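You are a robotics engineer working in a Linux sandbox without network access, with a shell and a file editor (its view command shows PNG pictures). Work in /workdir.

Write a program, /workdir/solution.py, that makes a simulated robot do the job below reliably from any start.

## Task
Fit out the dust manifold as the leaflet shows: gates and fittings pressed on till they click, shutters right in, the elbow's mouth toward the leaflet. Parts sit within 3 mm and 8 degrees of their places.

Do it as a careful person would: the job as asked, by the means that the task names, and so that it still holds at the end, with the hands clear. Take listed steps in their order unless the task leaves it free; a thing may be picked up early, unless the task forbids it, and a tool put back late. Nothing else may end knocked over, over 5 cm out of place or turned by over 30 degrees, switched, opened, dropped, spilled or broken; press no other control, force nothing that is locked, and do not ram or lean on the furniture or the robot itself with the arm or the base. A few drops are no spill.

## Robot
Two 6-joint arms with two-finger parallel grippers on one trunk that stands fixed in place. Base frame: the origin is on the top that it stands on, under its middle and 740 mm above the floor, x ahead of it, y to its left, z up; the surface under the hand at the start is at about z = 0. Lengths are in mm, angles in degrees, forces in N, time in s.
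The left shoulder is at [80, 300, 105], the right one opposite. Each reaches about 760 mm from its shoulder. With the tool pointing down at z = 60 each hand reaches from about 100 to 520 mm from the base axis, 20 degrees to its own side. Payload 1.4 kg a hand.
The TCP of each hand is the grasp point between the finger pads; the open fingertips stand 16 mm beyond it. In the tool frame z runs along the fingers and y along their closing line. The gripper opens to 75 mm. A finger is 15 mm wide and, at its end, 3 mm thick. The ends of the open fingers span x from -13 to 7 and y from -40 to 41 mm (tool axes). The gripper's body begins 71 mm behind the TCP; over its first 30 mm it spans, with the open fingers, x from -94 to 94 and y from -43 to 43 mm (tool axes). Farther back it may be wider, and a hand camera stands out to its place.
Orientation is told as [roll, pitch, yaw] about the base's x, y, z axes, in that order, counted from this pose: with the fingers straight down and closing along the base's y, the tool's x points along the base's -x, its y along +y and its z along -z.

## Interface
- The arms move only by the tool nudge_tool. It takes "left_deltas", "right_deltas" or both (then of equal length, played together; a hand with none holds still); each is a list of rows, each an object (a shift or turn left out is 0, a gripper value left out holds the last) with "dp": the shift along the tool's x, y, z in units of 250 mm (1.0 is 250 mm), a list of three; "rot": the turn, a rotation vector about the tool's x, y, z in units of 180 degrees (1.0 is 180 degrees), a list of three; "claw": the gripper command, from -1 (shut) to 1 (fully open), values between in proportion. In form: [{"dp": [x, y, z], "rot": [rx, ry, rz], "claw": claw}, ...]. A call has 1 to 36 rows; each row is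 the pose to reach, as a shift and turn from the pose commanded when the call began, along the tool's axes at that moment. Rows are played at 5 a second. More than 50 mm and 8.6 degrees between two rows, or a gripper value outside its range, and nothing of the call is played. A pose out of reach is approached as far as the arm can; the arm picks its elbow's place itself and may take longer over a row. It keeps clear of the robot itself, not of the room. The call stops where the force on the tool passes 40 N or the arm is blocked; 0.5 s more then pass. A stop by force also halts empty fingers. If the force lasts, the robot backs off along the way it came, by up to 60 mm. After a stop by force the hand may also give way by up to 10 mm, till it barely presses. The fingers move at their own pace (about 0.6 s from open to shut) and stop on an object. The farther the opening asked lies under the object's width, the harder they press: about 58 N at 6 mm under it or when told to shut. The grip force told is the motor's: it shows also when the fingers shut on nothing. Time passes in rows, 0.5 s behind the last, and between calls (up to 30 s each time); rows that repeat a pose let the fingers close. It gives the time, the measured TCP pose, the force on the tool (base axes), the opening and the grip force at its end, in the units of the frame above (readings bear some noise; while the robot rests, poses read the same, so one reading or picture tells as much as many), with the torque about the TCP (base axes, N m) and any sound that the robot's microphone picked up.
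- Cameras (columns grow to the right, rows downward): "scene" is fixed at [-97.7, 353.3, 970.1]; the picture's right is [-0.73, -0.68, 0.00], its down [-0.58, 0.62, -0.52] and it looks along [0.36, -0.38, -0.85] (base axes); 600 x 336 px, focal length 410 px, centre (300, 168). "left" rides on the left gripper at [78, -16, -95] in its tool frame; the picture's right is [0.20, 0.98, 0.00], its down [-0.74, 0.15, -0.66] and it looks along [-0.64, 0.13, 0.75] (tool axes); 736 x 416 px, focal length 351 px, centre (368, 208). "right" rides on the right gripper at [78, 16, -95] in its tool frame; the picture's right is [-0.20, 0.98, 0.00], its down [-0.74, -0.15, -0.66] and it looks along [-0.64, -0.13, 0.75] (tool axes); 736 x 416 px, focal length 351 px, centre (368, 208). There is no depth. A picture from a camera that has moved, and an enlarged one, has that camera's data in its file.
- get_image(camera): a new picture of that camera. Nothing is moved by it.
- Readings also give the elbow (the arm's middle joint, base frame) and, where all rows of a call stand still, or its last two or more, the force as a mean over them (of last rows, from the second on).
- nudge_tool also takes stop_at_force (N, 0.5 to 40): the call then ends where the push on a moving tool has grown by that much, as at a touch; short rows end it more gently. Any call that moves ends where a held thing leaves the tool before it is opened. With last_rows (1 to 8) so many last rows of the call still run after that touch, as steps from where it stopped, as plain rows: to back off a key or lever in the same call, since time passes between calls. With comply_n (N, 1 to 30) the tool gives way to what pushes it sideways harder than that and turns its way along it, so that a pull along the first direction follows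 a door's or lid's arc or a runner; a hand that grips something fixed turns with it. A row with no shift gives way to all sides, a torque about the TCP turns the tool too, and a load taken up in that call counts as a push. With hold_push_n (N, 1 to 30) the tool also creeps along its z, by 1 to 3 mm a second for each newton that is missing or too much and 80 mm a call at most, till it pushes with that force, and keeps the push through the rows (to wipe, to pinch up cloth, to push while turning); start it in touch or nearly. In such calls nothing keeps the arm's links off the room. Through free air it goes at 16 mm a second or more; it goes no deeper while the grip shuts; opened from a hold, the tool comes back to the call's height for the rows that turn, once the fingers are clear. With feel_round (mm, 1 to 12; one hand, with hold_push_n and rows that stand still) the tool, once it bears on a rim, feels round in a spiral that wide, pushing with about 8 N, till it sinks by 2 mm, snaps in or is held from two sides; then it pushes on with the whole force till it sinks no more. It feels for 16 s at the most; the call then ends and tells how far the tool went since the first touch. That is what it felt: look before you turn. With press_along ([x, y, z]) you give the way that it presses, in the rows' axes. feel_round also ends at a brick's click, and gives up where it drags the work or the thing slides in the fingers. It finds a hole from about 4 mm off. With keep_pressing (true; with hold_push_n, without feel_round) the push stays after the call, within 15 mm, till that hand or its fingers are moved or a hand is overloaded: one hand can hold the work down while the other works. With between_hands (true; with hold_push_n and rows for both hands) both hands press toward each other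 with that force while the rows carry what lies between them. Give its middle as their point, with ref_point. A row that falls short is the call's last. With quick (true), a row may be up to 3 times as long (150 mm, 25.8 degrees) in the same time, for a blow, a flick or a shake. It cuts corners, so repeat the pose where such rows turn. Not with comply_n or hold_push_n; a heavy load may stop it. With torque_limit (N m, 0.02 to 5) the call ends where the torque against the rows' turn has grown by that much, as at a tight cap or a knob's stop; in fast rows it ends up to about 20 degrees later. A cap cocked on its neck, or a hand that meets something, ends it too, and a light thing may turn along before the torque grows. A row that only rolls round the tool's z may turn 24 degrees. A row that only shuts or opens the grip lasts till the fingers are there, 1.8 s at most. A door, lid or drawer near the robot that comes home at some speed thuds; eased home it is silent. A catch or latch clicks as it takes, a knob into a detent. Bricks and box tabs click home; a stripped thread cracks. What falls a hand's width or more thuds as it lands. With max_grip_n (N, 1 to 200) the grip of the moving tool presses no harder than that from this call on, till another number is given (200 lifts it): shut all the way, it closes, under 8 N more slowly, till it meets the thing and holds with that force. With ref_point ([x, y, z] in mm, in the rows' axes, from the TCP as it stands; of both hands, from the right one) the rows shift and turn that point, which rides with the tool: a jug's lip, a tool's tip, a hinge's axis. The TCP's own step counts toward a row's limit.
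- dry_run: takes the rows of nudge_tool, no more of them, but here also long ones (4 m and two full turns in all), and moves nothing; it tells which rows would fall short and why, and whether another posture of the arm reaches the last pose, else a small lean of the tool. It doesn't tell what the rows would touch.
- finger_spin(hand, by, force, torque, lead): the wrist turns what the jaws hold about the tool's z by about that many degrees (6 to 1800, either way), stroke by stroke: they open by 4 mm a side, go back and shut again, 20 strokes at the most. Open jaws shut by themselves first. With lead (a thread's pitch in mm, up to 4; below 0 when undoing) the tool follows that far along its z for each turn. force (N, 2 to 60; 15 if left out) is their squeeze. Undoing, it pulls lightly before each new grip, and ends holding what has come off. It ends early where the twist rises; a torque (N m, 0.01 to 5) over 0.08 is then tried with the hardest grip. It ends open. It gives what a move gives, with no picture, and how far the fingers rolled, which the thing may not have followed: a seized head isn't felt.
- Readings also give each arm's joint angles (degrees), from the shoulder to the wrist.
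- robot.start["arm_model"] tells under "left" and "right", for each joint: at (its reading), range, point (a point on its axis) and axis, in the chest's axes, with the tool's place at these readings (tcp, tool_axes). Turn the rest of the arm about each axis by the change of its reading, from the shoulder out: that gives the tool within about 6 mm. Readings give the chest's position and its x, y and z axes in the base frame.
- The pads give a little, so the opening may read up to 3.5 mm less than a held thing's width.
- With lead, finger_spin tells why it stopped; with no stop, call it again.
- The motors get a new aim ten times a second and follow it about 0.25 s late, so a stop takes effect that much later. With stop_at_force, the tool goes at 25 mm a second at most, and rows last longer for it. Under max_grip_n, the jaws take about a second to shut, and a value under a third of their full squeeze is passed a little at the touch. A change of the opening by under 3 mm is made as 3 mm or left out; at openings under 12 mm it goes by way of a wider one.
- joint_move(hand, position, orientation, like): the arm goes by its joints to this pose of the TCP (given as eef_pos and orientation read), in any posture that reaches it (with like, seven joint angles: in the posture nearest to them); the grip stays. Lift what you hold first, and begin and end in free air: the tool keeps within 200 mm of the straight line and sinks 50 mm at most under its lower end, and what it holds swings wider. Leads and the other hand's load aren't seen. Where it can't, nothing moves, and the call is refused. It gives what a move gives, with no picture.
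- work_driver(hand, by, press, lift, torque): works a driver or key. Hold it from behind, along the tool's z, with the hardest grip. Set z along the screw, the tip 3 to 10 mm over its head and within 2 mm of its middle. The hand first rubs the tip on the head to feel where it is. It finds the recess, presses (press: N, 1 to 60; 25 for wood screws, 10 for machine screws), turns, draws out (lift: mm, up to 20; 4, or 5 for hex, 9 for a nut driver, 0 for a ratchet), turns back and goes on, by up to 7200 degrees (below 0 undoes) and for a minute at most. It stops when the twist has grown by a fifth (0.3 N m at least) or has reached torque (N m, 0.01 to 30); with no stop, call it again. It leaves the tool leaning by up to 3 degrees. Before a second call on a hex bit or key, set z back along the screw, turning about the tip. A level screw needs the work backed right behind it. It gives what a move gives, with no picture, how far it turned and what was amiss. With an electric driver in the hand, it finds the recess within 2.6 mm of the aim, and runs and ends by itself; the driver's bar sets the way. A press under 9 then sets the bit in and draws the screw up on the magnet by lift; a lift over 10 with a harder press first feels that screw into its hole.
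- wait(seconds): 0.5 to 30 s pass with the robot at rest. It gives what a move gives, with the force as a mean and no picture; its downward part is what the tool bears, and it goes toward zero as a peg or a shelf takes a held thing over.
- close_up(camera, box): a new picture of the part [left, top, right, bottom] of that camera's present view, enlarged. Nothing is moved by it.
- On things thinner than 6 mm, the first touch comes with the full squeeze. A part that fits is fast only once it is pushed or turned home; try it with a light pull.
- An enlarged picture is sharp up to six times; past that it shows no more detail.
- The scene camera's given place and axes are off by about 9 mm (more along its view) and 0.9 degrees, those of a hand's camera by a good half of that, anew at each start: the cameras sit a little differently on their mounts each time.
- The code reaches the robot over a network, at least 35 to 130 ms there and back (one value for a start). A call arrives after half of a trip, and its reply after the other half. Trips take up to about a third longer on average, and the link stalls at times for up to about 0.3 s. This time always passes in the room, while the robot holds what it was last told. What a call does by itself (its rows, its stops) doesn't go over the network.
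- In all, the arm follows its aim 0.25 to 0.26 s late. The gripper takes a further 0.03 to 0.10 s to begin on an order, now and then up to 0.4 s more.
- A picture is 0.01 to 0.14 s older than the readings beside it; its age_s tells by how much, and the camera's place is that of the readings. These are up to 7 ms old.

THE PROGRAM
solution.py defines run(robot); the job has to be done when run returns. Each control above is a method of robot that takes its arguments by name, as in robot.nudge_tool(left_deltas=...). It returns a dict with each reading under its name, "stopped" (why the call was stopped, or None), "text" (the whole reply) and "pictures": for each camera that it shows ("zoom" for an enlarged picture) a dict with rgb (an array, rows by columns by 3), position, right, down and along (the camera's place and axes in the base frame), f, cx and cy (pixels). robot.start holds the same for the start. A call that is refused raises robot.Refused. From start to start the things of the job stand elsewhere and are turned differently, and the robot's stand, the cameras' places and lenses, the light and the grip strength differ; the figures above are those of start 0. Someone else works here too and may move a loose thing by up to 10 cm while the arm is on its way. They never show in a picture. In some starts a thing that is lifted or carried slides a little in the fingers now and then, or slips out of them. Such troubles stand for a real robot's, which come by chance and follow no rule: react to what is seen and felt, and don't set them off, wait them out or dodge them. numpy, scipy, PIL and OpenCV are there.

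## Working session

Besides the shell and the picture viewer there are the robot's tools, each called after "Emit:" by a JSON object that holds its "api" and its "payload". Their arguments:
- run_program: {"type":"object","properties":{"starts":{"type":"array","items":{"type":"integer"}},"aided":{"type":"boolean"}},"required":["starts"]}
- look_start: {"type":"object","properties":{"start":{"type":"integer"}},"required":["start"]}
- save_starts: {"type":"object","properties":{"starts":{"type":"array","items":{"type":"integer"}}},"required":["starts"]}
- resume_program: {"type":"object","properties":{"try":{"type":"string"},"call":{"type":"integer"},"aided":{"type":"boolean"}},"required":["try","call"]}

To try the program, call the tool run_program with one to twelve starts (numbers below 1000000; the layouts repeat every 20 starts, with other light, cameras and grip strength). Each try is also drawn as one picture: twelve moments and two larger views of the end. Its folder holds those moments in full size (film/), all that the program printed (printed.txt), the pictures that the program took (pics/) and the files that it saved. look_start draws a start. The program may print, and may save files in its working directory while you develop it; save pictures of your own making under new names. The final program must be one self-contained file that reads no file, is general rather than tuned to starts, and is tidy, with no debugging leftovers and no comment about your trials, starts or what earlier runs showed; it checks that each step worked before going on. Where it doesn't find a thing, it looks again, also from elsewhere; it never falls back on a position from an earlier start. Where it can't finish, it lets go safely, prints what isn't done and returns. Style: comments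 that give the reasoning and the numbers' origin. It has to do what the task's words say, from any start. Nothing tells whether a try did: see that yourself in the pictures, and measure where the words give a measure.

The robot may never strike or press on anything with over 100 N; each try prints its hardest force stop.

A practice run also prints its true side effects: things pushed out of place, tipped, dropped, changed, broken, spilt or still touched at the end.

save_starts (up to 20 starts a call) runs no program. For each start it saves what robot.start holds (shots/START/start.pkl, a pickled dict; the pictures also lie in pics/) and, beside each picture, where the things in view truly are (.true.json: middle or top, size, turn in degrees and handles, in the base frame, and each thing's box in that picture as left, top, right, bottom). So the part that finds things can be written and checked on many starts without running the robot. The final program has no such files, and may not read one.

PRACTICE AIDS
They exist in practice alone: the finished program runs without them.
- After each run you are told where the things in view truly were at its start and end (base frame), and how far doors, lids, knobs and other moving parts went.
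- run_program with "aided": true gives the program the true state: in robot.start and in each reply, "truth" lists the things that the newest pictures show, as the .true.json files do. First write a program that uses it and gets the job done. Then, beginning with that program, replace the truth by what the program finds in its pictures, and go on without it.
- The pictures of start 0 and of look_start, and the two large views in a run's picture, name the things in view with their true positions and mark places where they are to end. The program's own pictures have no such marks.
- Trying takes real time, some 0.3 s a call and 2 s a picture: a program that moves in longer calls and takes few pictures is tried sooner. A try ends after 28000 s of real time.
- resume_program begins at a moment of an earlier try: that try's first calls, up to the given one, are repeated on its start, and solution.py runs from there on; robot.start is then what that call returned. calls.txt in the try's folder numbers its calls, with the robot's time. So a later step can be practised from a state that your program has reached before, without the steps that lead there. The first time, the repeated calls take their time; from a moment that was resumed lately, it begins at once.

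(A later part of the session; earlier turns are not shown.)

```bash
cd /workdir && cat s/60_table.py s/70_scout.py
```

```text
# ---------------------------------------------------------------------------------------------
# What stands on the table, and ways for the arms past it.

HOME = np.array([25.0, -15, 85, 75, 0, 0])      # high and drawn in, the hand over the table's near corner
TRUNK = [drum(60, 0, 80), box(-260, 30, -35, 35, 0, 800), box(-260, 30, -60, 60, 150, 800)]
MANIFOLD = [box(-42, 42, -185, 185, 0, DECK), box(-58.4, 58.4, -185, 185, 0, 10), box(-26, 26, -230, -185, 0, DECK)]
LEAFLET = [box(-3, 150, -214, 214, -80, 310)]
ANY_LEAFLET = placed(shift(72, 0, 0) @ ry(30), [box(0, 130, -285, 285, -60, 335)])      # until it is found
# Round the manifold's part of the bench: the wall, and other people's work to the right and to the left.
SURROUNDINGS = [box(300, 400, -1200, 1200, 0, 900), box(-240, 110, -1200, -495, 0, 22), box(-330, 300, -1200, -665, 0, 300),
                box(-330, 300, 630, 1200, 0, 30), box(-330, 300, 820, 1200, 0, 300)]
UNSEEN = [box(430, 900, -520, 400, 0, 290), box(0, 900, -700, 700, 0, 70)]         # until the manifold is found
CRUISE, BERTH = 65.0, 18.0                      # least height and clearance on the way from place to place
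LADEN = 25.0                                    # least height with a load, which may slip out and should not fall far


class Part:
    """A part of the job. Loose, it has a pose, or None while that isn't known; fitted, it has a seat on the manifold."""

    def __init__(self, kind, colour, ports):
        self.kind, self.colour, self.ports = kind, colour, ports        # the ports that it may go to
        self.move = self.seat = self.pose = self.last_place = None      # the move is the one that fitted it
        self.failed = []                                                # grips that didn't come off
        self.upset = False                                              # whether it may have fallen over
        self.doubts = 0                                                 # how often its pose was given up since it was last held
        self.forget()

    @property
    def fitted(self):
        return self.seat is not None

    @property
    def port(self):
        return self.move.port if self.fitted else None

    def forget(self):
        if self.pose is not None:
            self.last_place, self.upset, self.doubts = apply(self.pose, self.kind.mesh.middle), True, self.doubts + 1
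        self.pose, self.merit = None, 0.0           # the merit tells how well the pictures bear out the pose
        self.doubt_facing()

    def doubt_facing(self):
        """Of parts as they were laid out only a gate needs a close look, for its slot."""
        self.facing_known = len(self.kind.lookalikes) == 1 or not (self.upset or self.kind.name == 'gate')

    def __str__(self):
        return f'{self.colour} {self.kind.name}'


class Table:
    def __init__(self, arms, calibration, parts):
        self.arms, self.calibration, self.parts = arms, calibration, parts
        self.leaflet, self.random = ANY_LEAFLET, np.random.default_rng(0)
        arms[0].partner, arms[1].partner = arms[::-1]

    @property
    def manifold(self):
        return self.calibration.manifold

    def pose_of(self, part):
        return self.manifold @ part.seat if part.fitted else part.pose

    def at_port(self, colour):
        return [part for part in self.parts if part.port == colour]

    def loose(self):
        return [part for part in self.parts if not part.fitted and all(arm.part is not part for arm in self.arms)]

    def standing(self, without=()):
        there = [part for part in self.parts if part.fitted] + [part for part in self.loose() if part.pose is not None]
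        return [part for part in there if part not in without]

    def fixtures(self):
        if not self.calibration.sightings:
            return TRUNK + UNSEEN
        collars = [solid for colour in PORTS for solid in placed(port(colour), [drum(24.7, 0, RING)])]
        return TRUNK + placed(self.manifold, MANIFOLD + collars + self.leaflet + SURROUNDINGS)

    def part_solids(self, without=()):
        return [solid for part in self.standing(without) for solid in placed(self.pose_of(part), part.kind.solids)]

    def solids(self, arm, without=(), parked=False):
        """All that this arm could meet; parked tells that the other arm will have gone home by then."""
        other = arm.partner
        near, far = arm_solids(other.side, home(other) if parked else other.q)
        return self.fixtures() + near + far + self.part_solids(without)

    def gaps(self, arm, qs, hand, solids, floor=0.0):
        """At each of these joint angles, how far the arm and the balls on its hand stay from everything."""
        qs = np.atleast_2d(qs)
        balls = np.concatenate([carried(tool_pose(arm.side, qs), hand), arm_balls(arm.side, qs)], axis=1)
        # The robot keeps the hand off its own arm by the readings, so there has to be room by those too.
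        own = [min(clearance(arm_solids(arm.side, each)[0], carried(tool_pose(arm.side, each), hand)).min() for each in (q, q - arm.offset))
               for q in qs]
        balls[..., 3] += max(0, 24 - 8 * self.calibration.count(arm))       # uncalibrated, it may be centimetres off
        return np.min([clearance(solids, balls).min(1), (balls[..., 2] - balls[..., 3]).min(1) - floor, own], axis=0)

    def route(self, arm, goal, berth):
        """Joint angles to pass on the way to goal: up, across and down again. None if there is no way."""
        hand, solids, start = hand_balls(arm), self.solids(arm), arm.q

        def clear(a, b, least=berth, floor=CRUISE - BERTH if arm.part is None else LADEN - berth):
            return self.gaps(arm, spaced(arm.side, a, b, 14), hand, solids, floor).min() >= least

        def ways_up(q):
            # Turning the shoulder alone lifts the hand nearly straight, and never runs the wrist into its stop.
            least = min(self.gaps(arm, q, hand, solids)[0], 8) - 1.5
            radius = max(norm(tool_pose(arm.side, q)[:2, 3] - (60, 300 * arm.side)), 200)
            ups = [q - (0, np.degrees(rise / radius), 0, 0, 0, 0) for rise in (0, 35, 70, 110, 170)]
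            others = [q + self.random.normal((0, -6, -10, 0, 0, 0), (6, 8, 10, 12, 8, 8)) for _ in range(30)]
            usable = (up for up in ups + others if arm.margin(up) > -2 and clear(up, up) and clear(q, up, least, 0))
            return list(itertools.islice(usable, 5))

        def height(route):
            qs = np.concatenate([np.linspace(a, b, 5) for a, b in zip(route, route[1:])])
            heights = lowest(tool_pose(arm.side, qs), hand)
            return (heights.max() + heights.mean()) / 2 + 15 * len(route)

        if norm(between(arm.tool, tool_pose(arm.side, goal))[:3]) < 60 and np.abs(goal - start).max() < 25:
            if clear(start, goal, min(self.gaps(arm, [start, goal], hand, solids).min(), 8) - 1.5, 0):
                return [goal]
        leaving, arriving = ways_up(start), ways_up(goal)
        pairs = sorted(itertools.product(range(len(leaving)), range(len(arriving))), key=sum)
        routes = [[leaving[i], arriving[j]] for i, j in pairs]
        # Detours lead round the front of things at the same height, or anywhere higher up.
        for a, b in routes[:6] * 8:
            aside = shift(*self.random.normal((-70, 0, 10), (50, 70, 15)))
            routes.append([a, joint_angles(arm.side, aside @ tool_pose(arm.side, (a + b) / 2)), b])
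        for a, b in routes[:len(pairs)] * 3:
            routes.append([a, (a + b) / 2 + self.random.normal((0, -15, -5, 0, 0, 0), (15, 15, 20, 20, 20, 20)), b])
        routes = [route for route in routes if len(route) == 2 or arm.margin(route[1]) > 3]
        for route in routes if arm.part is None else sorted(routes, key=height):
            if all(clear(a, b) for a, b in zip(route, route[1:])):
                return route + [goal]
        return None

    def go(self, arm, goal):
        """Move there if there is a way; the narrower, the slower. The arm halts at bends, for its lag would cut them."""
        for berth in (BERTH, BERTH / 2):
            route = self.route(arm, goal, berth)
            for q in route or []:
                if norm((q - arm.q) * LEVER) > 4:
                    arm.follow([q], 30 * berth / BERTH, learn=False)
            if route:
                return True
        return False

    def lookouts(self, arm, targets, distances, steepest=90, flattest=45, count=2500):
        """Joint angles, drawn at random, that turn the camera to one of the targets from a safe place."""
        def draw(low, high):
            return self.random.uniform(low, high, count)
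        at = targets[self.random.integers(len(targets), size=count)]
        # The gripper fills the picture's lower middle, so the target is put 12 degrees over the centre.
        camera = (shift(*at.T) @ rz(draw(-180, 180)) @ ry(90 - draw(flattest, steepest)) @ rx(180) @ rz(draw(-180, 180))
                  @ shift(0, 0, -draw(*distances)) @ rx(-12))
        tools = camera @ inv(arm.mount)
        qs = joint_angles(arm.side, tools)
        inside = (np.abs(tools[:, 1, 3]) < 580) & (tools[:, 0, 3] > 90) & (tools[:, 2, 3] > CRUISE + 25)
        # The robot halts an arm that nears the other's shoulder, or is nearly stretched or folded.
        apart = norm(tools[:, :2, 3] - (60, -300 * arm.side)) > 260
        return qs[inside & apart & (arm.margin(qs) > 4) & (np.abs(qs[:, 4]) < 60) & (np.abs(qs[:, 2] - 88) < 50)]

    def in_sight(self, arm, qs, points, reach=0.0, solids=None):
        """Which points the camera would show from each of qs, with reach mm of the table round them."""
        cameras = tool_pose(arm.side, qs) @ arm.mount
        lens, seen = arm.lens_now(), True
        for step in [(0, 0, 0)] + [(reach, 0, 0), (-reach, 0, 0), (0, reach, 0), (0, -reach, 0)] * (reach > 0):
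            c = apply(inv(cameras), points + step)
            seen = seen & (c[..., 2] > 60) & lens.shows(lens.pixels(c))
        if solids is not None:
            for row, q, camera in zip(seen, qs, cameras):
                row[row] = ~screened(solids + arm_solids(arm.side, q)[0], camera[:3, 3], points[row])
        return seen


def home(arm):
    return HOME * (arm.side, 1, 1, 1, 1, 1)


def hand_balls(arm):
    balls = gripper_balls(arm.side, arm.opening)
    return balls if arm.part is None else np.r_[balls, carried(arm.grip, arm.part.kind.balls)]


# ---------------------------------------------------------------------------------------------
# Looking round: first for the manifold, which also calibrates the arms, then for the parts.

LEAST_MERIT, SURE_MERIT = 0.4, 0.62     # wood and shadows reach about 0.4, parts in plain view 0.6 to 1.2


def grid(x0, x1, y0, y1, step, z=0.0):
    return lattice(np.arange(x0, x1 + 1, step), np.arange(y0, y1 + 1, step), z)


class Scout(Table):
    def __init__(self, arms, parts):
        super().__init__(arms, Calibration(arms), parts)
        self.mesh, self.sightings = manifold_mesh(), []

    def go_home(self, arm):
        if norm((arm.q - home(arm)) * LEVER) > 40 and not self.go(arm, home(arm)):
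            raise Setback(f'the {arm.name} arm finds no way home')

    def go_to_best(self, arm, qs, merits):
        """Move to the best of these joint angles that is clear of everything and has a way to it."""
        self.go_home(arm.partner)
        hand, solids = hand_balls(arm), self.solids(arm)
        order = [i for i in np.argsort(-merits)[:60] if merits[i] > 0]
        roomy = (qs[i] for i in order if self.gaps(arm, qs[i], hand, solids, CRUISE - BERTH)[0] > BERTH + 12)
        return any(self.go(arm, q) for q in itertools.islice(roomy, 6))

    def calibrate(self):
        """Show the manifold to each camera from several postures, as unlike each other as can be."""
        places = grid(380, 470, -300, 150, 45)          # where it may stand: ahead, within both arms' reach
        rows = (places[:, None] + COLLARS).reshape(-1, 3)
        untried = np.ones(len(places))
        for arm in self.arms * 6:
            qs = self.lookouts(arm, places, (360, 520), flattest=40)
            whole = self.covers(arm, qs, rows, farthest=580).reshape(len(qs), -1, 4).all(2)
            if self.go_to_best(arm, qs, whole @ untried) and self.sight_manifold(arm):
                break
            untried[self.covers(arm, arm.q[None], rows, farthest=580).reshape(-1, 4).all(1)] *= 0.1
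        else:
            raise Hopeless('the manifold was not found')
        for arm in self.arms:
            tried = [s[1] for s in self.calibration.sightings if self.arms[s[0]] is arm] or [home(arm)]
            while self.calibration.count(arm) < 5 and len(tried) < 12:
                collars = apply(self.manifold, COLLARS)
                # An arm that cannot get near the manifold looks from farther off.
                farthest = 440 + 40 * (len(tried) - self.calibration.count(arm))
                qs = self.lookouts(arm, collars[1:3], (230, farthest), flattest=38, count=8000)
                qs = qs[self.in_sight(arm, qs, collars, 45, placed(self.manifold, self.leaflet)).all(1)]
                unlike = norm((qs[:, None] - np.array(tried)) * (1, 1, 1, 1, 1, 0.5)).min(1)
                far = norm((tool_pose(arm.side, qs) @ arm.mount)[:, :3, 3] - collars.mean(0))
                if self.go_to_best(arm, qs, unlike / far):
                    self.sight_manifold(arm)
                tried.append(arm.q)
            if self.calibration.count(arm) < 3:
                raise Hopeless(f'the {arm.name} camera could not be calibrated')
        self.leaflet = placed(find_leaflet(self.sightings), LEAFLET)

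    def sight_manifold(self, arm):
        fit = find_manifold(arm.look(), self.mesh)
        if fit and fit.score > 0.33:
            self.calibration.add(arm, fit)
            self.sightings.append(fit)
            return True
        return False

    def search(self, parts):
        """Look over the table for these parts, first where they were last, till they are found or all has been seen."""
        cells = apply(self.manifold, grid(-480, 240, -480, 560, 40, 15.0))
        cells = cells[clearance(self.fixed_ground(), np.c_[cells, np.zeros(len(cells))]) > 20]
        worth = np.ones(len(cells))
        for part in parts:
            if part.last_place is not None:
                worth += 40 * np.exp(-(norm((cells - part.last_place)[:, :2]) / 110) ** 2)
        for _ in range(16):
            if all(part.merit > SURE_MERIT for part in parts) or worth.sum() < 4:
                break
            offers = []
            for arm in self.arms:
                qs = self.lookouts(arm, cells[self.random.choice(len(cells), 300, p=worth / worth.sum())], (280, 430), flattest=55)
                qs = qs[np.argsort(-(self.covers(arm, qs, cells) @ worth))[:60]]
                merits = self.covers(arm, qs, cells, self.solids(arm, self.loose(), parked=True)) @ worth
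                offers.append((merits.max(initial=0) * (1 if norm(arm.q - home(arm)) < 10 else 1.5), arm, qs, merits))
            _, arm, qs, merits = max(offers, key=lambda offer: offer[0])
            if self.go_to_best(arm, qs, merits):
                self.notice(arm, arm.look())
                shown = self.covers(arm, arm.q[None], cells, self.solids(arm, self.loose()))[0]
                worth[shown] = np.maximum(worth[shown] / 5 - 1, 0)

    def fixed_ground(self):
        feet = [solid for arm in self.arms for solid in arm_solids(arm.side, home(arm))[0][:2]]
        return self.fixtures() + feet

    def covers(self, arm, qs, cells, solids=None, farthest=520):
        """Which cells the camera would show whole, from near enough and steeply enough to tell the parts."""
        sight = (tool_pose(arm.side, qs) @ arm.mount)[:, None, :3, 3] - cells
        return self.in_sight(arm, qs, cells, 40, solids) & (norm(sight) < farthest) & (sight[..., 2] > 0.6 * norm(sight))

    def sight_parts(self, arm, view):
        """The loose parts that a picture shows, as (kind, colour, fit), the surest first."""
        loose, eye = self.loose(), view.pose[:3, 3]
        uv = np.dstack(np.meshgrid(*(np.arange(2.0, size, 4) for size in view.size)))
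        ground = view.on_level(uv.reshape(-1, 2), 10).reshape(uv.shape[:2] + (3,))
        free = view.shows(uv) & (norm(ground - eye) < 640) & (eye[2] > 0.3 * norm(ground - eye))
        free[free] = ~screened(self.solids(arm, loose) + arm_solids(arm.side, arm.q)[0], eye, ground[free])
        if free.sum() < 400:
            return []
        tints, found = Tints(view, uv[free]), []
        free = cv2.resize(free.astype(np.uint8), view.size.tolist(), interpolation=cv2.INTER_NEAREST) & (view.blind == 0)
        for colour, kind in {part.colour: part.kind for part in loose}.items():
            evidence = (2 * tints.masks[colour].astype(np.float32) - 1) * free
            for seed in seeds(view, evidence > 0):
                fit = identify(view, tints, evidence, seed, kind, colour, kind.laid_out)
                if kind.upsets and any(part.upset for part in loose if part.colour == colour):
                    fallen = identify(view, tints, evidence, seed, kind, colour, kind.upsets)
                    fit = fallen if fallen and (not fit or fallen.merit > 1.17 * fit.merit) else fit
                if fit and fit.merit > LEAST_MERIT:
                    found.append((kind, colour, fit))
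        kept = []
        for kind, colour, fit in sorted(found, key=lambda sight: -sight[2].merit):
            if all(norm(apply(fit.pose, kind.mesh.middle) - apply(f.pose, k.mesh.middle)) > 38 for k, _, f in kept):
                kept.append((kind, colour, fit))
        return kept

    def notice(self, arm, view):
        """Bring the loose parts' poses up to date with a picture. Tells which parts it showed."""
        seen, strangers = [], []
        for kind, colour, fit in self.sight_parts(arm, view):
            same = [part for part in self.loose() if part.colour == colour and part not in seen and part.pose is not None
                    and norm(between(part.pose, fit.pose, kind.mesh.middle)[:3]) < 30]
            if same:
                self.revise(same[0], fit)
                seen.append(same[0])
            else:
                strangers.append((colour, fit))
        for part in self.standing(seen):
            middle = apply(self.pose_of(part), part.kind.mesh.middle)
            if not part.fitted and self.covers(arm, arm.q[None], middle[None], self.solids(arm, [part]))[0, 0]:
                part.merit /= 2
                if part.merit < 0.25:
                    part.forget()
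        for colour, fit in strangers:
            part = min((part for part in self.loose() if part.colour == colour and part not in seen),
                       key=lambda part: part.merit, default=None)
            if part and fit.merit > part.merit:
                part.forget()
                self.revise(part, fit)
                seen.append(part)
        return seen

    def revise(self, part, fit):
        """Take over a new fit of a part, unless it is a poor one that disagrees with a better."""
        alike = None if part.pose is None else lookalike(part.kind, fit.pose, part.pose, 15, 15)
        if alike is not None:
            part.pose, part.merit = alike if part.facing_known else fit.pose, max(part.merit, fit.merit)
        elif fit.merit > min(part.merit, SURE_MERIT):
            part.forget()
            part.pose, part.merit = fit.pose, fit.merit

    def visit(self, point, without, merit, *ranges):
        """Bring whichever camera can get the better view to look at a point; merit rates the camera's places. Gives the arm."""
        offers = []
        for arm in self.arms:
            qs = self.lookouts(arm, point[None], *ranges, count=6000)
            qs = qs[self.in_sight(arm, qs, point[None], 45, self.solids(arm, without, parked=True))[:, 0]]
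            merits = merit((tool_pose(arm.side, qs) @ arm.mount)[:, :3, 3])
            offers.append((merits.max(initial=0) + 0.1 * (norm(arm.q - home(arm)) > 10), arm, qs, merits))
        return next((arm for _, arm, qs, merits in sorted(offers, key=lambda offer: -offer[0]) if self.go_to_best(arm, qs, merits)), None)

    def inspect(self, part):
        """Look low and close at a gate's sides, or at a round part's ends, till it shows which way round it lies."""
        middle = part.kind.mesh.middle
        for quarter in (0, 0, 90, 0, 90):
            def squarely(eyes):
                eyes = apply(inv(part.pose @ rz(quarter)), eyes) - middle
                return np.abs(unit(eyes)[:, 2 * part.kind.is_round]) - norm(eyes) / 1000
            arm = self.visit(apply(part.pose, middle), [part], squarely, (170, 420), 55, 22)
            if arm:
                self.notice(arm, arm.look())
                if part.pose is None:
                    raise Setback(f'the {part} is not where it was')
                self.find_facing(part, arm.look(apply(part.pose, middle), 50))
            if part.facing_known:
                return
        part.forget()
        raise Setback(f'it cannot be made out which way round the {part} lies')

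    def find_facing(self, part, view):
        """Choose among a part's lookalikes. A gate's slot is in one of its two shorter sides; the other is plain."""
        poses = [pose for pose in part.pose @ part.kind.lookalikes if part.upset or pose[2, 2] > 0]
        fits = [best_fit(view, part.kind.mesh, pose, (4, 4, 3, 2, 2, 5), (2, 1.3, 0.9, 0.6, 0.4), hops=1) for pose in poses]
        fit = max(fits, key=lambda f: f.support)
        dbg('slot', part, np.int_([f.support for f in fits]), f'{fit.quality:.2f}', view.n)
        show(view, 'facing', [(part.kind.mesh, fit.pose)])
        if fit.quality < POOR:
            return
        if part.kind.is_round:
            part.pose, part.facing_known = fit.pose, True
            return
        pose = fit.pose @ rz(180 * (apply(inv(fit.pose), view.pose[:3, 3])[0] > 0))
        lines = slot_lines(view, pose)
        if lines is not None:
            part.pose, part.facing_known = pose if lines > 0.11 else pose @ rz(180), True
```

```bash
cd /workdir && cat s/80_plan.py s/90_run.py
```

```text
# ---------------------------------------------------------------------------------------------
# Planning the grips. Few parts lie so that one arm can take them straight to their place: most are
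# first put down nearer, turned or stood up, and gripped anew, by either arm.

BACK, HOVER = 55.0, 32.0        # mm from which the fingers come at a part, and a part comes at its place
FORK = 18.0                     # an opening at which the fingertips straddle the back of a round part
SHUTTER_IN = shift(-49.5, 0, SLOT - 2)          # a shutter's seat in its gate, as the leaflet's top view has it
SHUTTER_WAY = 56.5                              # from its tip at the slot's mouth to its seat


class Move:
    """One grip: the arm takes the part with it to the target, which is a port's seat or a pose on the table."""

    def __init__(self, part, arm, choice, target, release, port_colour, cost):
        self.part, self.arm, self.choice, self.target, self.port, self.cost = part, arm, choice, target, port_colour, cost
        self.grip, self.width = part.kind.grip[choice % len(part.kind.grip)], part.kind.width[choice % len(part.kind.grip)]
        self.release = release          # the part's pose when the fingers open


class Planner(Scout):
    def gate_at(self, colour):
        return next(part for part in self.parts if part.kind.name == 'gate' and part.colour == colour)

    def seat_for(self, part, colour):
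        """Where a part belongs at this port, in the manifold's frame."""
        gate = port(colour) @ shift(0, 0, RING - GATE_BODY[0])
        if part.kind.name == 'gate':
            return gate
        return self.gate_at(colour).seat @ SHUTTER_IN if part.kind.name == 'shutter' else gate @ shift(0, 0, GATE_BODY[1])

    def goals(self, part):
        taken = [other.port for other in self.parts if other.kind is part.kind]
        turns = range(-90, 91, 15) if part.kind.is_round else [0]
        return [(colour, self.manifold @ self.seat_for(part, colour) @ rz(a)) for colour in part.ports if colour not in taken
                for a in turns]

    def free_places(self, part, count=450):
        """Places on the open table in front of the manifold, drawn at random and turned at random."""
        x, y, yaw = self.random.uniform((-330, -400, -180), (-115, 480, 180), (6 * count, 3)).T
        places = self.manifold @ shift(x, y, 0) @ rz(yaw)
        room = clearance(self.fixed_ground() + self.part_solids([part]), np.c_[places[:, :3, 3] + (0, 0, 15), np.full(len(x), 45)])
        return places[(room > 22) & (places[:, 0, 3] > 150)][:count]

    def strain(self, arm, tools):
        """A cost for each tool pose: small in an easy posture, growing near the joints' stops, infinite beyond."""
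        q = joint_angles(arm.side, tools)
        margin = arm.margin(q)
        twisted = np.maximum(np.abs(q[..., 4]) - 35, 0) / 30 + np.maximum(np.abs(q[..., 5]) - 85, 0) / 40
        stretched = np.maximum(52 - q[..., 2], 0) / 14
        return np.where(margin > 3, 2.5 / np.maximum(margin - 1, 2) + twisted ** 2 + stretched ** 2, np.inf)

    def grip_costs(self, poses, grips, allowed, leaving):
        """For each pose, arm and grip, the cost of the worst posture at the grip and at the ends of its straight ways."""
        costs = np.full((len(poses), 2, len(grips)), np.inf)
        for k, (arm, allowed) in enumerate(zip(self.arms, np.broadcast_to(allowed, (2, len(grips))))):
            tools = poses[:, None] @ grips[allowed]
            cost = self.strain(arm, tools)
            i, j = np.nonzero(np.isfinite(cost))
            for end in (tools[i, j] @ shift(0, 0, -BACK), shift(*leaving) @ tools[i, j]):
                cost[i, j] = np.maximum(cost[i, j], self.strain(arm, end))
            costs[:, k, allowed] = cost + 1
        return costs.reshape(len(poses), 2 * len(grips))

    def room_for(self, arm, tool, width, leaving, without):
        """The least clearance while the open hand comes at a grip, and while it takes the part away."""
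        tools = np.r_[tool @ shift(0, 0, -np.array([0, 12, 30, BACK])), shift(*np.outer(leaving, (0.5, 1))) @ tool]
        qs, hand, other = joint_angles(arm.side, tools), gripper_balls(arm.side, opening_for(width)), arm.partner
        # The robot keeps clear of itself by its readings, and gives the other arm's shoulder 10 mm more.
        as_read = carried(tool_pose(arm.side, qs - arm.offset), hand)
        allowed = clearance(arm_solids(other.side, home(other) - other.offset)[0][-1:], as_read).min() - 10
        return min(allowed, self.gaps(arm, qs, hand, self.solids(arm, without, parked=True), floor=-60).min())

    def parking_place(self, arm):
        """A free place where the arm can put its load down again as it lay, however it has slid in the fingers."""
        part, grip = arm.part, inv(arm.grip)
        places = self.free_places(part) @ part.kind.rests[part.kind.rest_of(part.pose)]
        costs = self.grip_costs(places, grip[None], True, HOVER * UP)[:, self.arms.index(arm)]
        costs += norm(places[:, :3, 3] - arm.tool[:3, 3]) / 300
        for i in np.argsort(costs)[:30]:
            if np.isfinite(costs[i]) and self.room_for(arm, places[i] @ grip, arm.opening, HOVER * UP, [part]) > 8:
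                return places[i]
        raise Setback(f'no place is found to put the {part} down')

    def stroke_for(self, part, count=8000):
        """An arm, and its tool's poses, for setting the fingertips on a part and dragging it toward the open table."""
        points, others = apply(part.pose, part.kind.balls[:, :3]), self.fixed_ground() + self.part_solids([part])
        middle, spots = apply(part.pose, part.kind.mesh.middle), points.copy()
        spots[:, 2] = np.where(norm(points[:, None, :2] - points[:, :2]) < 12, points[:, 2], 0).max(1)
        spots = spots[self.random.integers(len(spots), size=count)]
        angle, length, yaw, lean = self.random.uniform((-180, 45, -180, -50), (180, 100, 180, 45), (count, 4)).T[..., None]
        way = rz(angle)[..., :3, 0]
        steps = way * (length * (0, 0, 0.5, 0.75, 1))[..., None]
        # The tips come down a little beyond a spot, to hook it. The arm is so soft that 14 mm too low press with 5 N.
        tips = spots[:, None] - 18 * way + steps + np.outer((35, -14, -14, -14, -14), UP)
        tips[..., 2] = np.maximum(tips[..., 2], -4)
        tools = shift(*np.moveaxis(tips, -1, 0)) @ rz(yaw) @ ry(lean) @ DOWN @ shift(-2, 0, -16)
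        room = clearance(others, np.dstack([middle[:2] + steps[:, 2:, :2], np.full((count, 3, 2), 25)]))
        # It goes best when hooked right behind its middle. It may swing out, so room beside its way counts up to 50 mm.
        costs = norm(spots - (middle[0], middle[1], points[:, 2].max())) / 10 + np.maximum(dot(spots - middle, way[:, 0]), 0) / 4
        astray = norm(middle + steps - apply(self.manifold, (-200, 0, 0)))
        costs += astray[:, -1] / 20 - np.minimum(room, 50).mean(1) / 4
        useful = (room.min(1) > -5) & (astray[:, -1] < np.maximum(astray[:, 0], 150)) & (steps[:, -1, 0] > min(0, 150 - middle[0]))
        costs = np.where(useful, costs, np.inf) + [self.strain(arm, tools).max(1) for arm in self.arms]
        for k, i in zip(*np.unravel_index(np.argsort(costs, axis=None)[:np.isfinite(costs).sum()], costs.shape)):
            arm = self.arms[k]
            hand = gripper_balls(arm.side, FORK)
            # The hand alone is quick to check, and rules out most.
            if clearance(others, carried(tools[i, 1], hand)).min() > 3:
                if self.gaps(arm, joint_angles(arm.side, tools[i]), hand, self.solids(arm, [part], parked=True), -12).min() > 3:
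                    return arm, tools[i]
        raise Setback(f'no way is found to drag the {part} into the open')

    def plan(self, part):
        """The first move of the cheapest series of up to five grips that takes a part to its place, or None."""
        kind, goals, rest = part.kind, self.goals(part), part.kind.rest_of(part.pose)
        count, up = len(kind.grip), HOVER * UP
        out = -(SHUTTER_WAY + 15) * self.manifold[:3, 0] if kind.name == 'shutter' else up
        # The nodes are where it lies, places to put it down as it lies or more nearly upright, and its seats.
        righter = [i for i, R in enumerate(kind.rests) if R[2, 2] > kind.rests[rest][2, 2] + 0.1]
        groups = [(part.pose[None], kind.grip, kind.can_take[rest], up),
                  (self.free_places(part) @ kind.rests[rest], kind.grip, kind.can_take[rest], up)]
        groups += [(self.free_places(part, 60 if i else 450) @ kind.rests[i], kind.tipped[i] @ kind.grip, kind.can_put[i], up) for i in righter]
        groups += [(np.array([pose for _, pose in goals]), kind.grip, kind.fits, out)]
        poses, costs = np.concatenate([g[0] for g in groups]), np.concatenate([self.grip_costs(*g) for g in groups])
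        group = np.repeat(np.arange(len(groups)), [len(g[0]) for g in groups])
        is_seat = group == len(groups) - 1
        # A grip that leaves the part tipped is not there once it has settled, and none takes it from a seat.
        gone = np.array([np.abs(g[1] - kind.grip).max((1, 2)) > 1e-6 for g in groups])[group] | is_seat[:, None]
        # Fingertips on the table may catch, and a gate that slips from its collar is spun and skips far off.
        no_taking = np.tile(np.where(gone, np.inf, 3 * kind.scraping + 2.5 * (kind.width == GATE_COLLAR)), 2)
        # With a lean of 24 degrees the camera sees the joint best; with more, a hard press swings the part in the pads.
        swinging = np.maximum(kind.lean - 26, 0) / 9 * (kind.name != 'shutter')
        costs[is_seat] += np.tile(((kind.lean - 24) / 20) ** 2 + swinging ** 2, 2)
        # A part that topples near the robot may roll to its feet, where it is hard to get at.
        costs[1:] += np.maximum(230 - poses[1:, 0, 3, None], 0) / 80
        for failed in part.failed:
            costs[0, failed] += 3
        checked = set()
        for _ in range(600):
            # onward[n][node, grip]: the cost from putting the part there with that grip, with n more grips to come.
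            taking, onward = costs + no_taking, [np.where(is_seat[:, None], costs, np.inf)]
            for _ in range(4):
                further = (taking + onward[-1].min(0)).min(1, keepdims=True)
                further[0] = np.inf
                onward.append(costs + further)
            totals = [(taking[0] + each.min(0)).min() for each in onward]
            if not np.isfinite(min(totals)):
                return None
            node, series = 0, []
            for each in onward[int(np.argmin(totals))::-1]:
                grip = int(np.argmin(taking[node] + each.min(0)))
                series += [(node, grip), (int(np.argmin(each[:, grip])), grip)]
                node = series[-1][0]
            colour = goals[node - len(poses)][0]
            # Clearance is slow to reckon, so it is added only to the grips that come up as the best.
            fresh = [step for step in series if step not in checked]
            if not fresh:
                node, grip = series[1]
                release = poses[node] @ groups[group[node]][1][grip % count] @ inv(kind.grip[grip % count])
                return Move(part, self.arms[grip // count], grip, poses[node], release, colour if is_seat[node] else None, min(totals))
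            for node, grip in fresh:
                checked.add((node, grip))
                _, grips, _, leaving = groups[group[node]]
                without = [part] + self.at_port(colour) * int(is_seat[node])
                room = self.room_for(self.arms[grip // count], poses[node] @ grips[grip % count], kind.width[grip % count], leaving, without)
                costs[node, grip] += np.inf if room < 2.5 else max(0, (5 if is_seat[node] else 12) - room) / 5
                if room < 2.5:
                    break
        return None


def make_stages(kinds):
    """The leaflet's steps, in their order: the gates, the shutters, and the fittings on the gates."""
    fittings = ('elbow', 'black'), ('reducer', 'grey'), ('cuff', 'orange'), ('cap', 'white')
    return [[Part(kinds['gate'], colour, [colour]) for colour in PORTS],
            [Part(kinds['shutter'], 'steel', PORTS) for _ in PORTS],
            [Part(kinds[name], colour, [where]) for (name, colour), where in zip(fittings, PORTS)]]


# ---------------------------------------------------------------------------------------------
# The job.

MOST_STEPS, MOST_SETBACKS = 120, 30     # it takes some 35 steps; the rest is room for setbacks
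MOST_DOUBTS = 4                         # a fall, or a part that someone has moved, accounts for up to three
RIGHT_IN = 1.5                          # mm that a shutter may seem short: half of what the task allows


def advance(worker, todo):
    """Take one step toward fitting these parts: find what is missing, then look for a gate's slot or make the cheapest move."""
    missing = [part for part in worker.loose() if part.pose is None]
    if missing:
        worker.search(missing)
        for part in missing:
            part.upset |= part.pose is None
    known = [part for part in todo if part.pose is not None]
    for part in known:
        if part.doubts >= MOST_DOUBTS:
            return worker.rake(part)
        if not part.facing_known:
            return worker.inspect(part)
    move = min(filter(None, map(worker.plan, known)), key=lambda move: move.cost, default=None)
    if move is None:
        # Either its pose is wrong, which one more look will show, or it has to be dragged. So this doubt counts twice.
        for part in known:
            part.forget()
            part.doubts += 1
        raise Setback('no way is found to take the ' + ' or the '.join(map(str, todo)))
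    try:
        worker.carry_out(move)
    except Setback:
        move.part.failed.append(move.choice)
        raise


def work(worker, stages, unchecked):
    """Do the stages in their order. unchecked lists the shutters to look at before the last stage, and again after it."""
    setbacks = 0
    for _ in range(MOST_STEPS):
        try:
            for arm in worker.arms:
                worker.recover(arm)
                worker.heed_pop(arm)
            checkpoint(worker, 'step')
            gates, shutters, fittings = ([part for part in stage if not part.fitted] for stage in stages)
            if worker.leaflet is ANY_LEAFLET:
                worker.calibrate()
            elif gates or shutters or (fittings and len(unchecked) <= len(PORTS)):
                advance(worker, gates or shutters or fittings)
            elif unchecked:
                shutter = next(part for part in stages[1] if part.port == unchecked[0])
                short = worker.review(shutter)
                if short > RIGHT_IN:
                    worker.push_home(shutter, short)
                else:
                    unchecked.pop(0)
            else:
                return
        except Setback as setback:
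            print(f'Setback: {setback}.')
            dbg(f'[{worker.arms[0].robot.n}] SETBACK', setback)
            setbacks += 1
            if setbacks > MOST_SETBACKS:
                raise Hopeless('there were too many setbacks')


def stand_down(worker):
    """Put down whatever is held, and take both hands clear of the work."""
    for arm in worker.arms:
        for _ in range(3):
            try:
                worker.recover(arm)
                worker.go_home(arm)
                break
            except Setback as setback:
                print(f'Setback: {setback}.')


def run(robot):
    arms, stages = [Arm(robot, name) for name in ('left', 'right')], make_stages(make_kinds())
    worker, unchecked = Worker(arms, sum(stages, [])), list(PORTS * 2)
    try:
        for arm in arms:
            arm.wake(home(arm))
        work(worker, stages, unchecked)
    except (Hopeless, Setback) as trouble:
        print(f'Giving up: {trouble}.')
    stand_down(worker)
    loose = [str(part) for part in worker.parts if not part.fitted]
    undone = [f'{loose.count(name)} {name} not fitted' for name in dict.fromkeys(loose)]
    undone += [f'the shutter at the {colour} port was not seen to be right in' for colour in PORTS if colour in unchecked]
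    print('Not done: ' + '; '.join(undone) + '.' if undone else 'The manifold is fitted out.')
```

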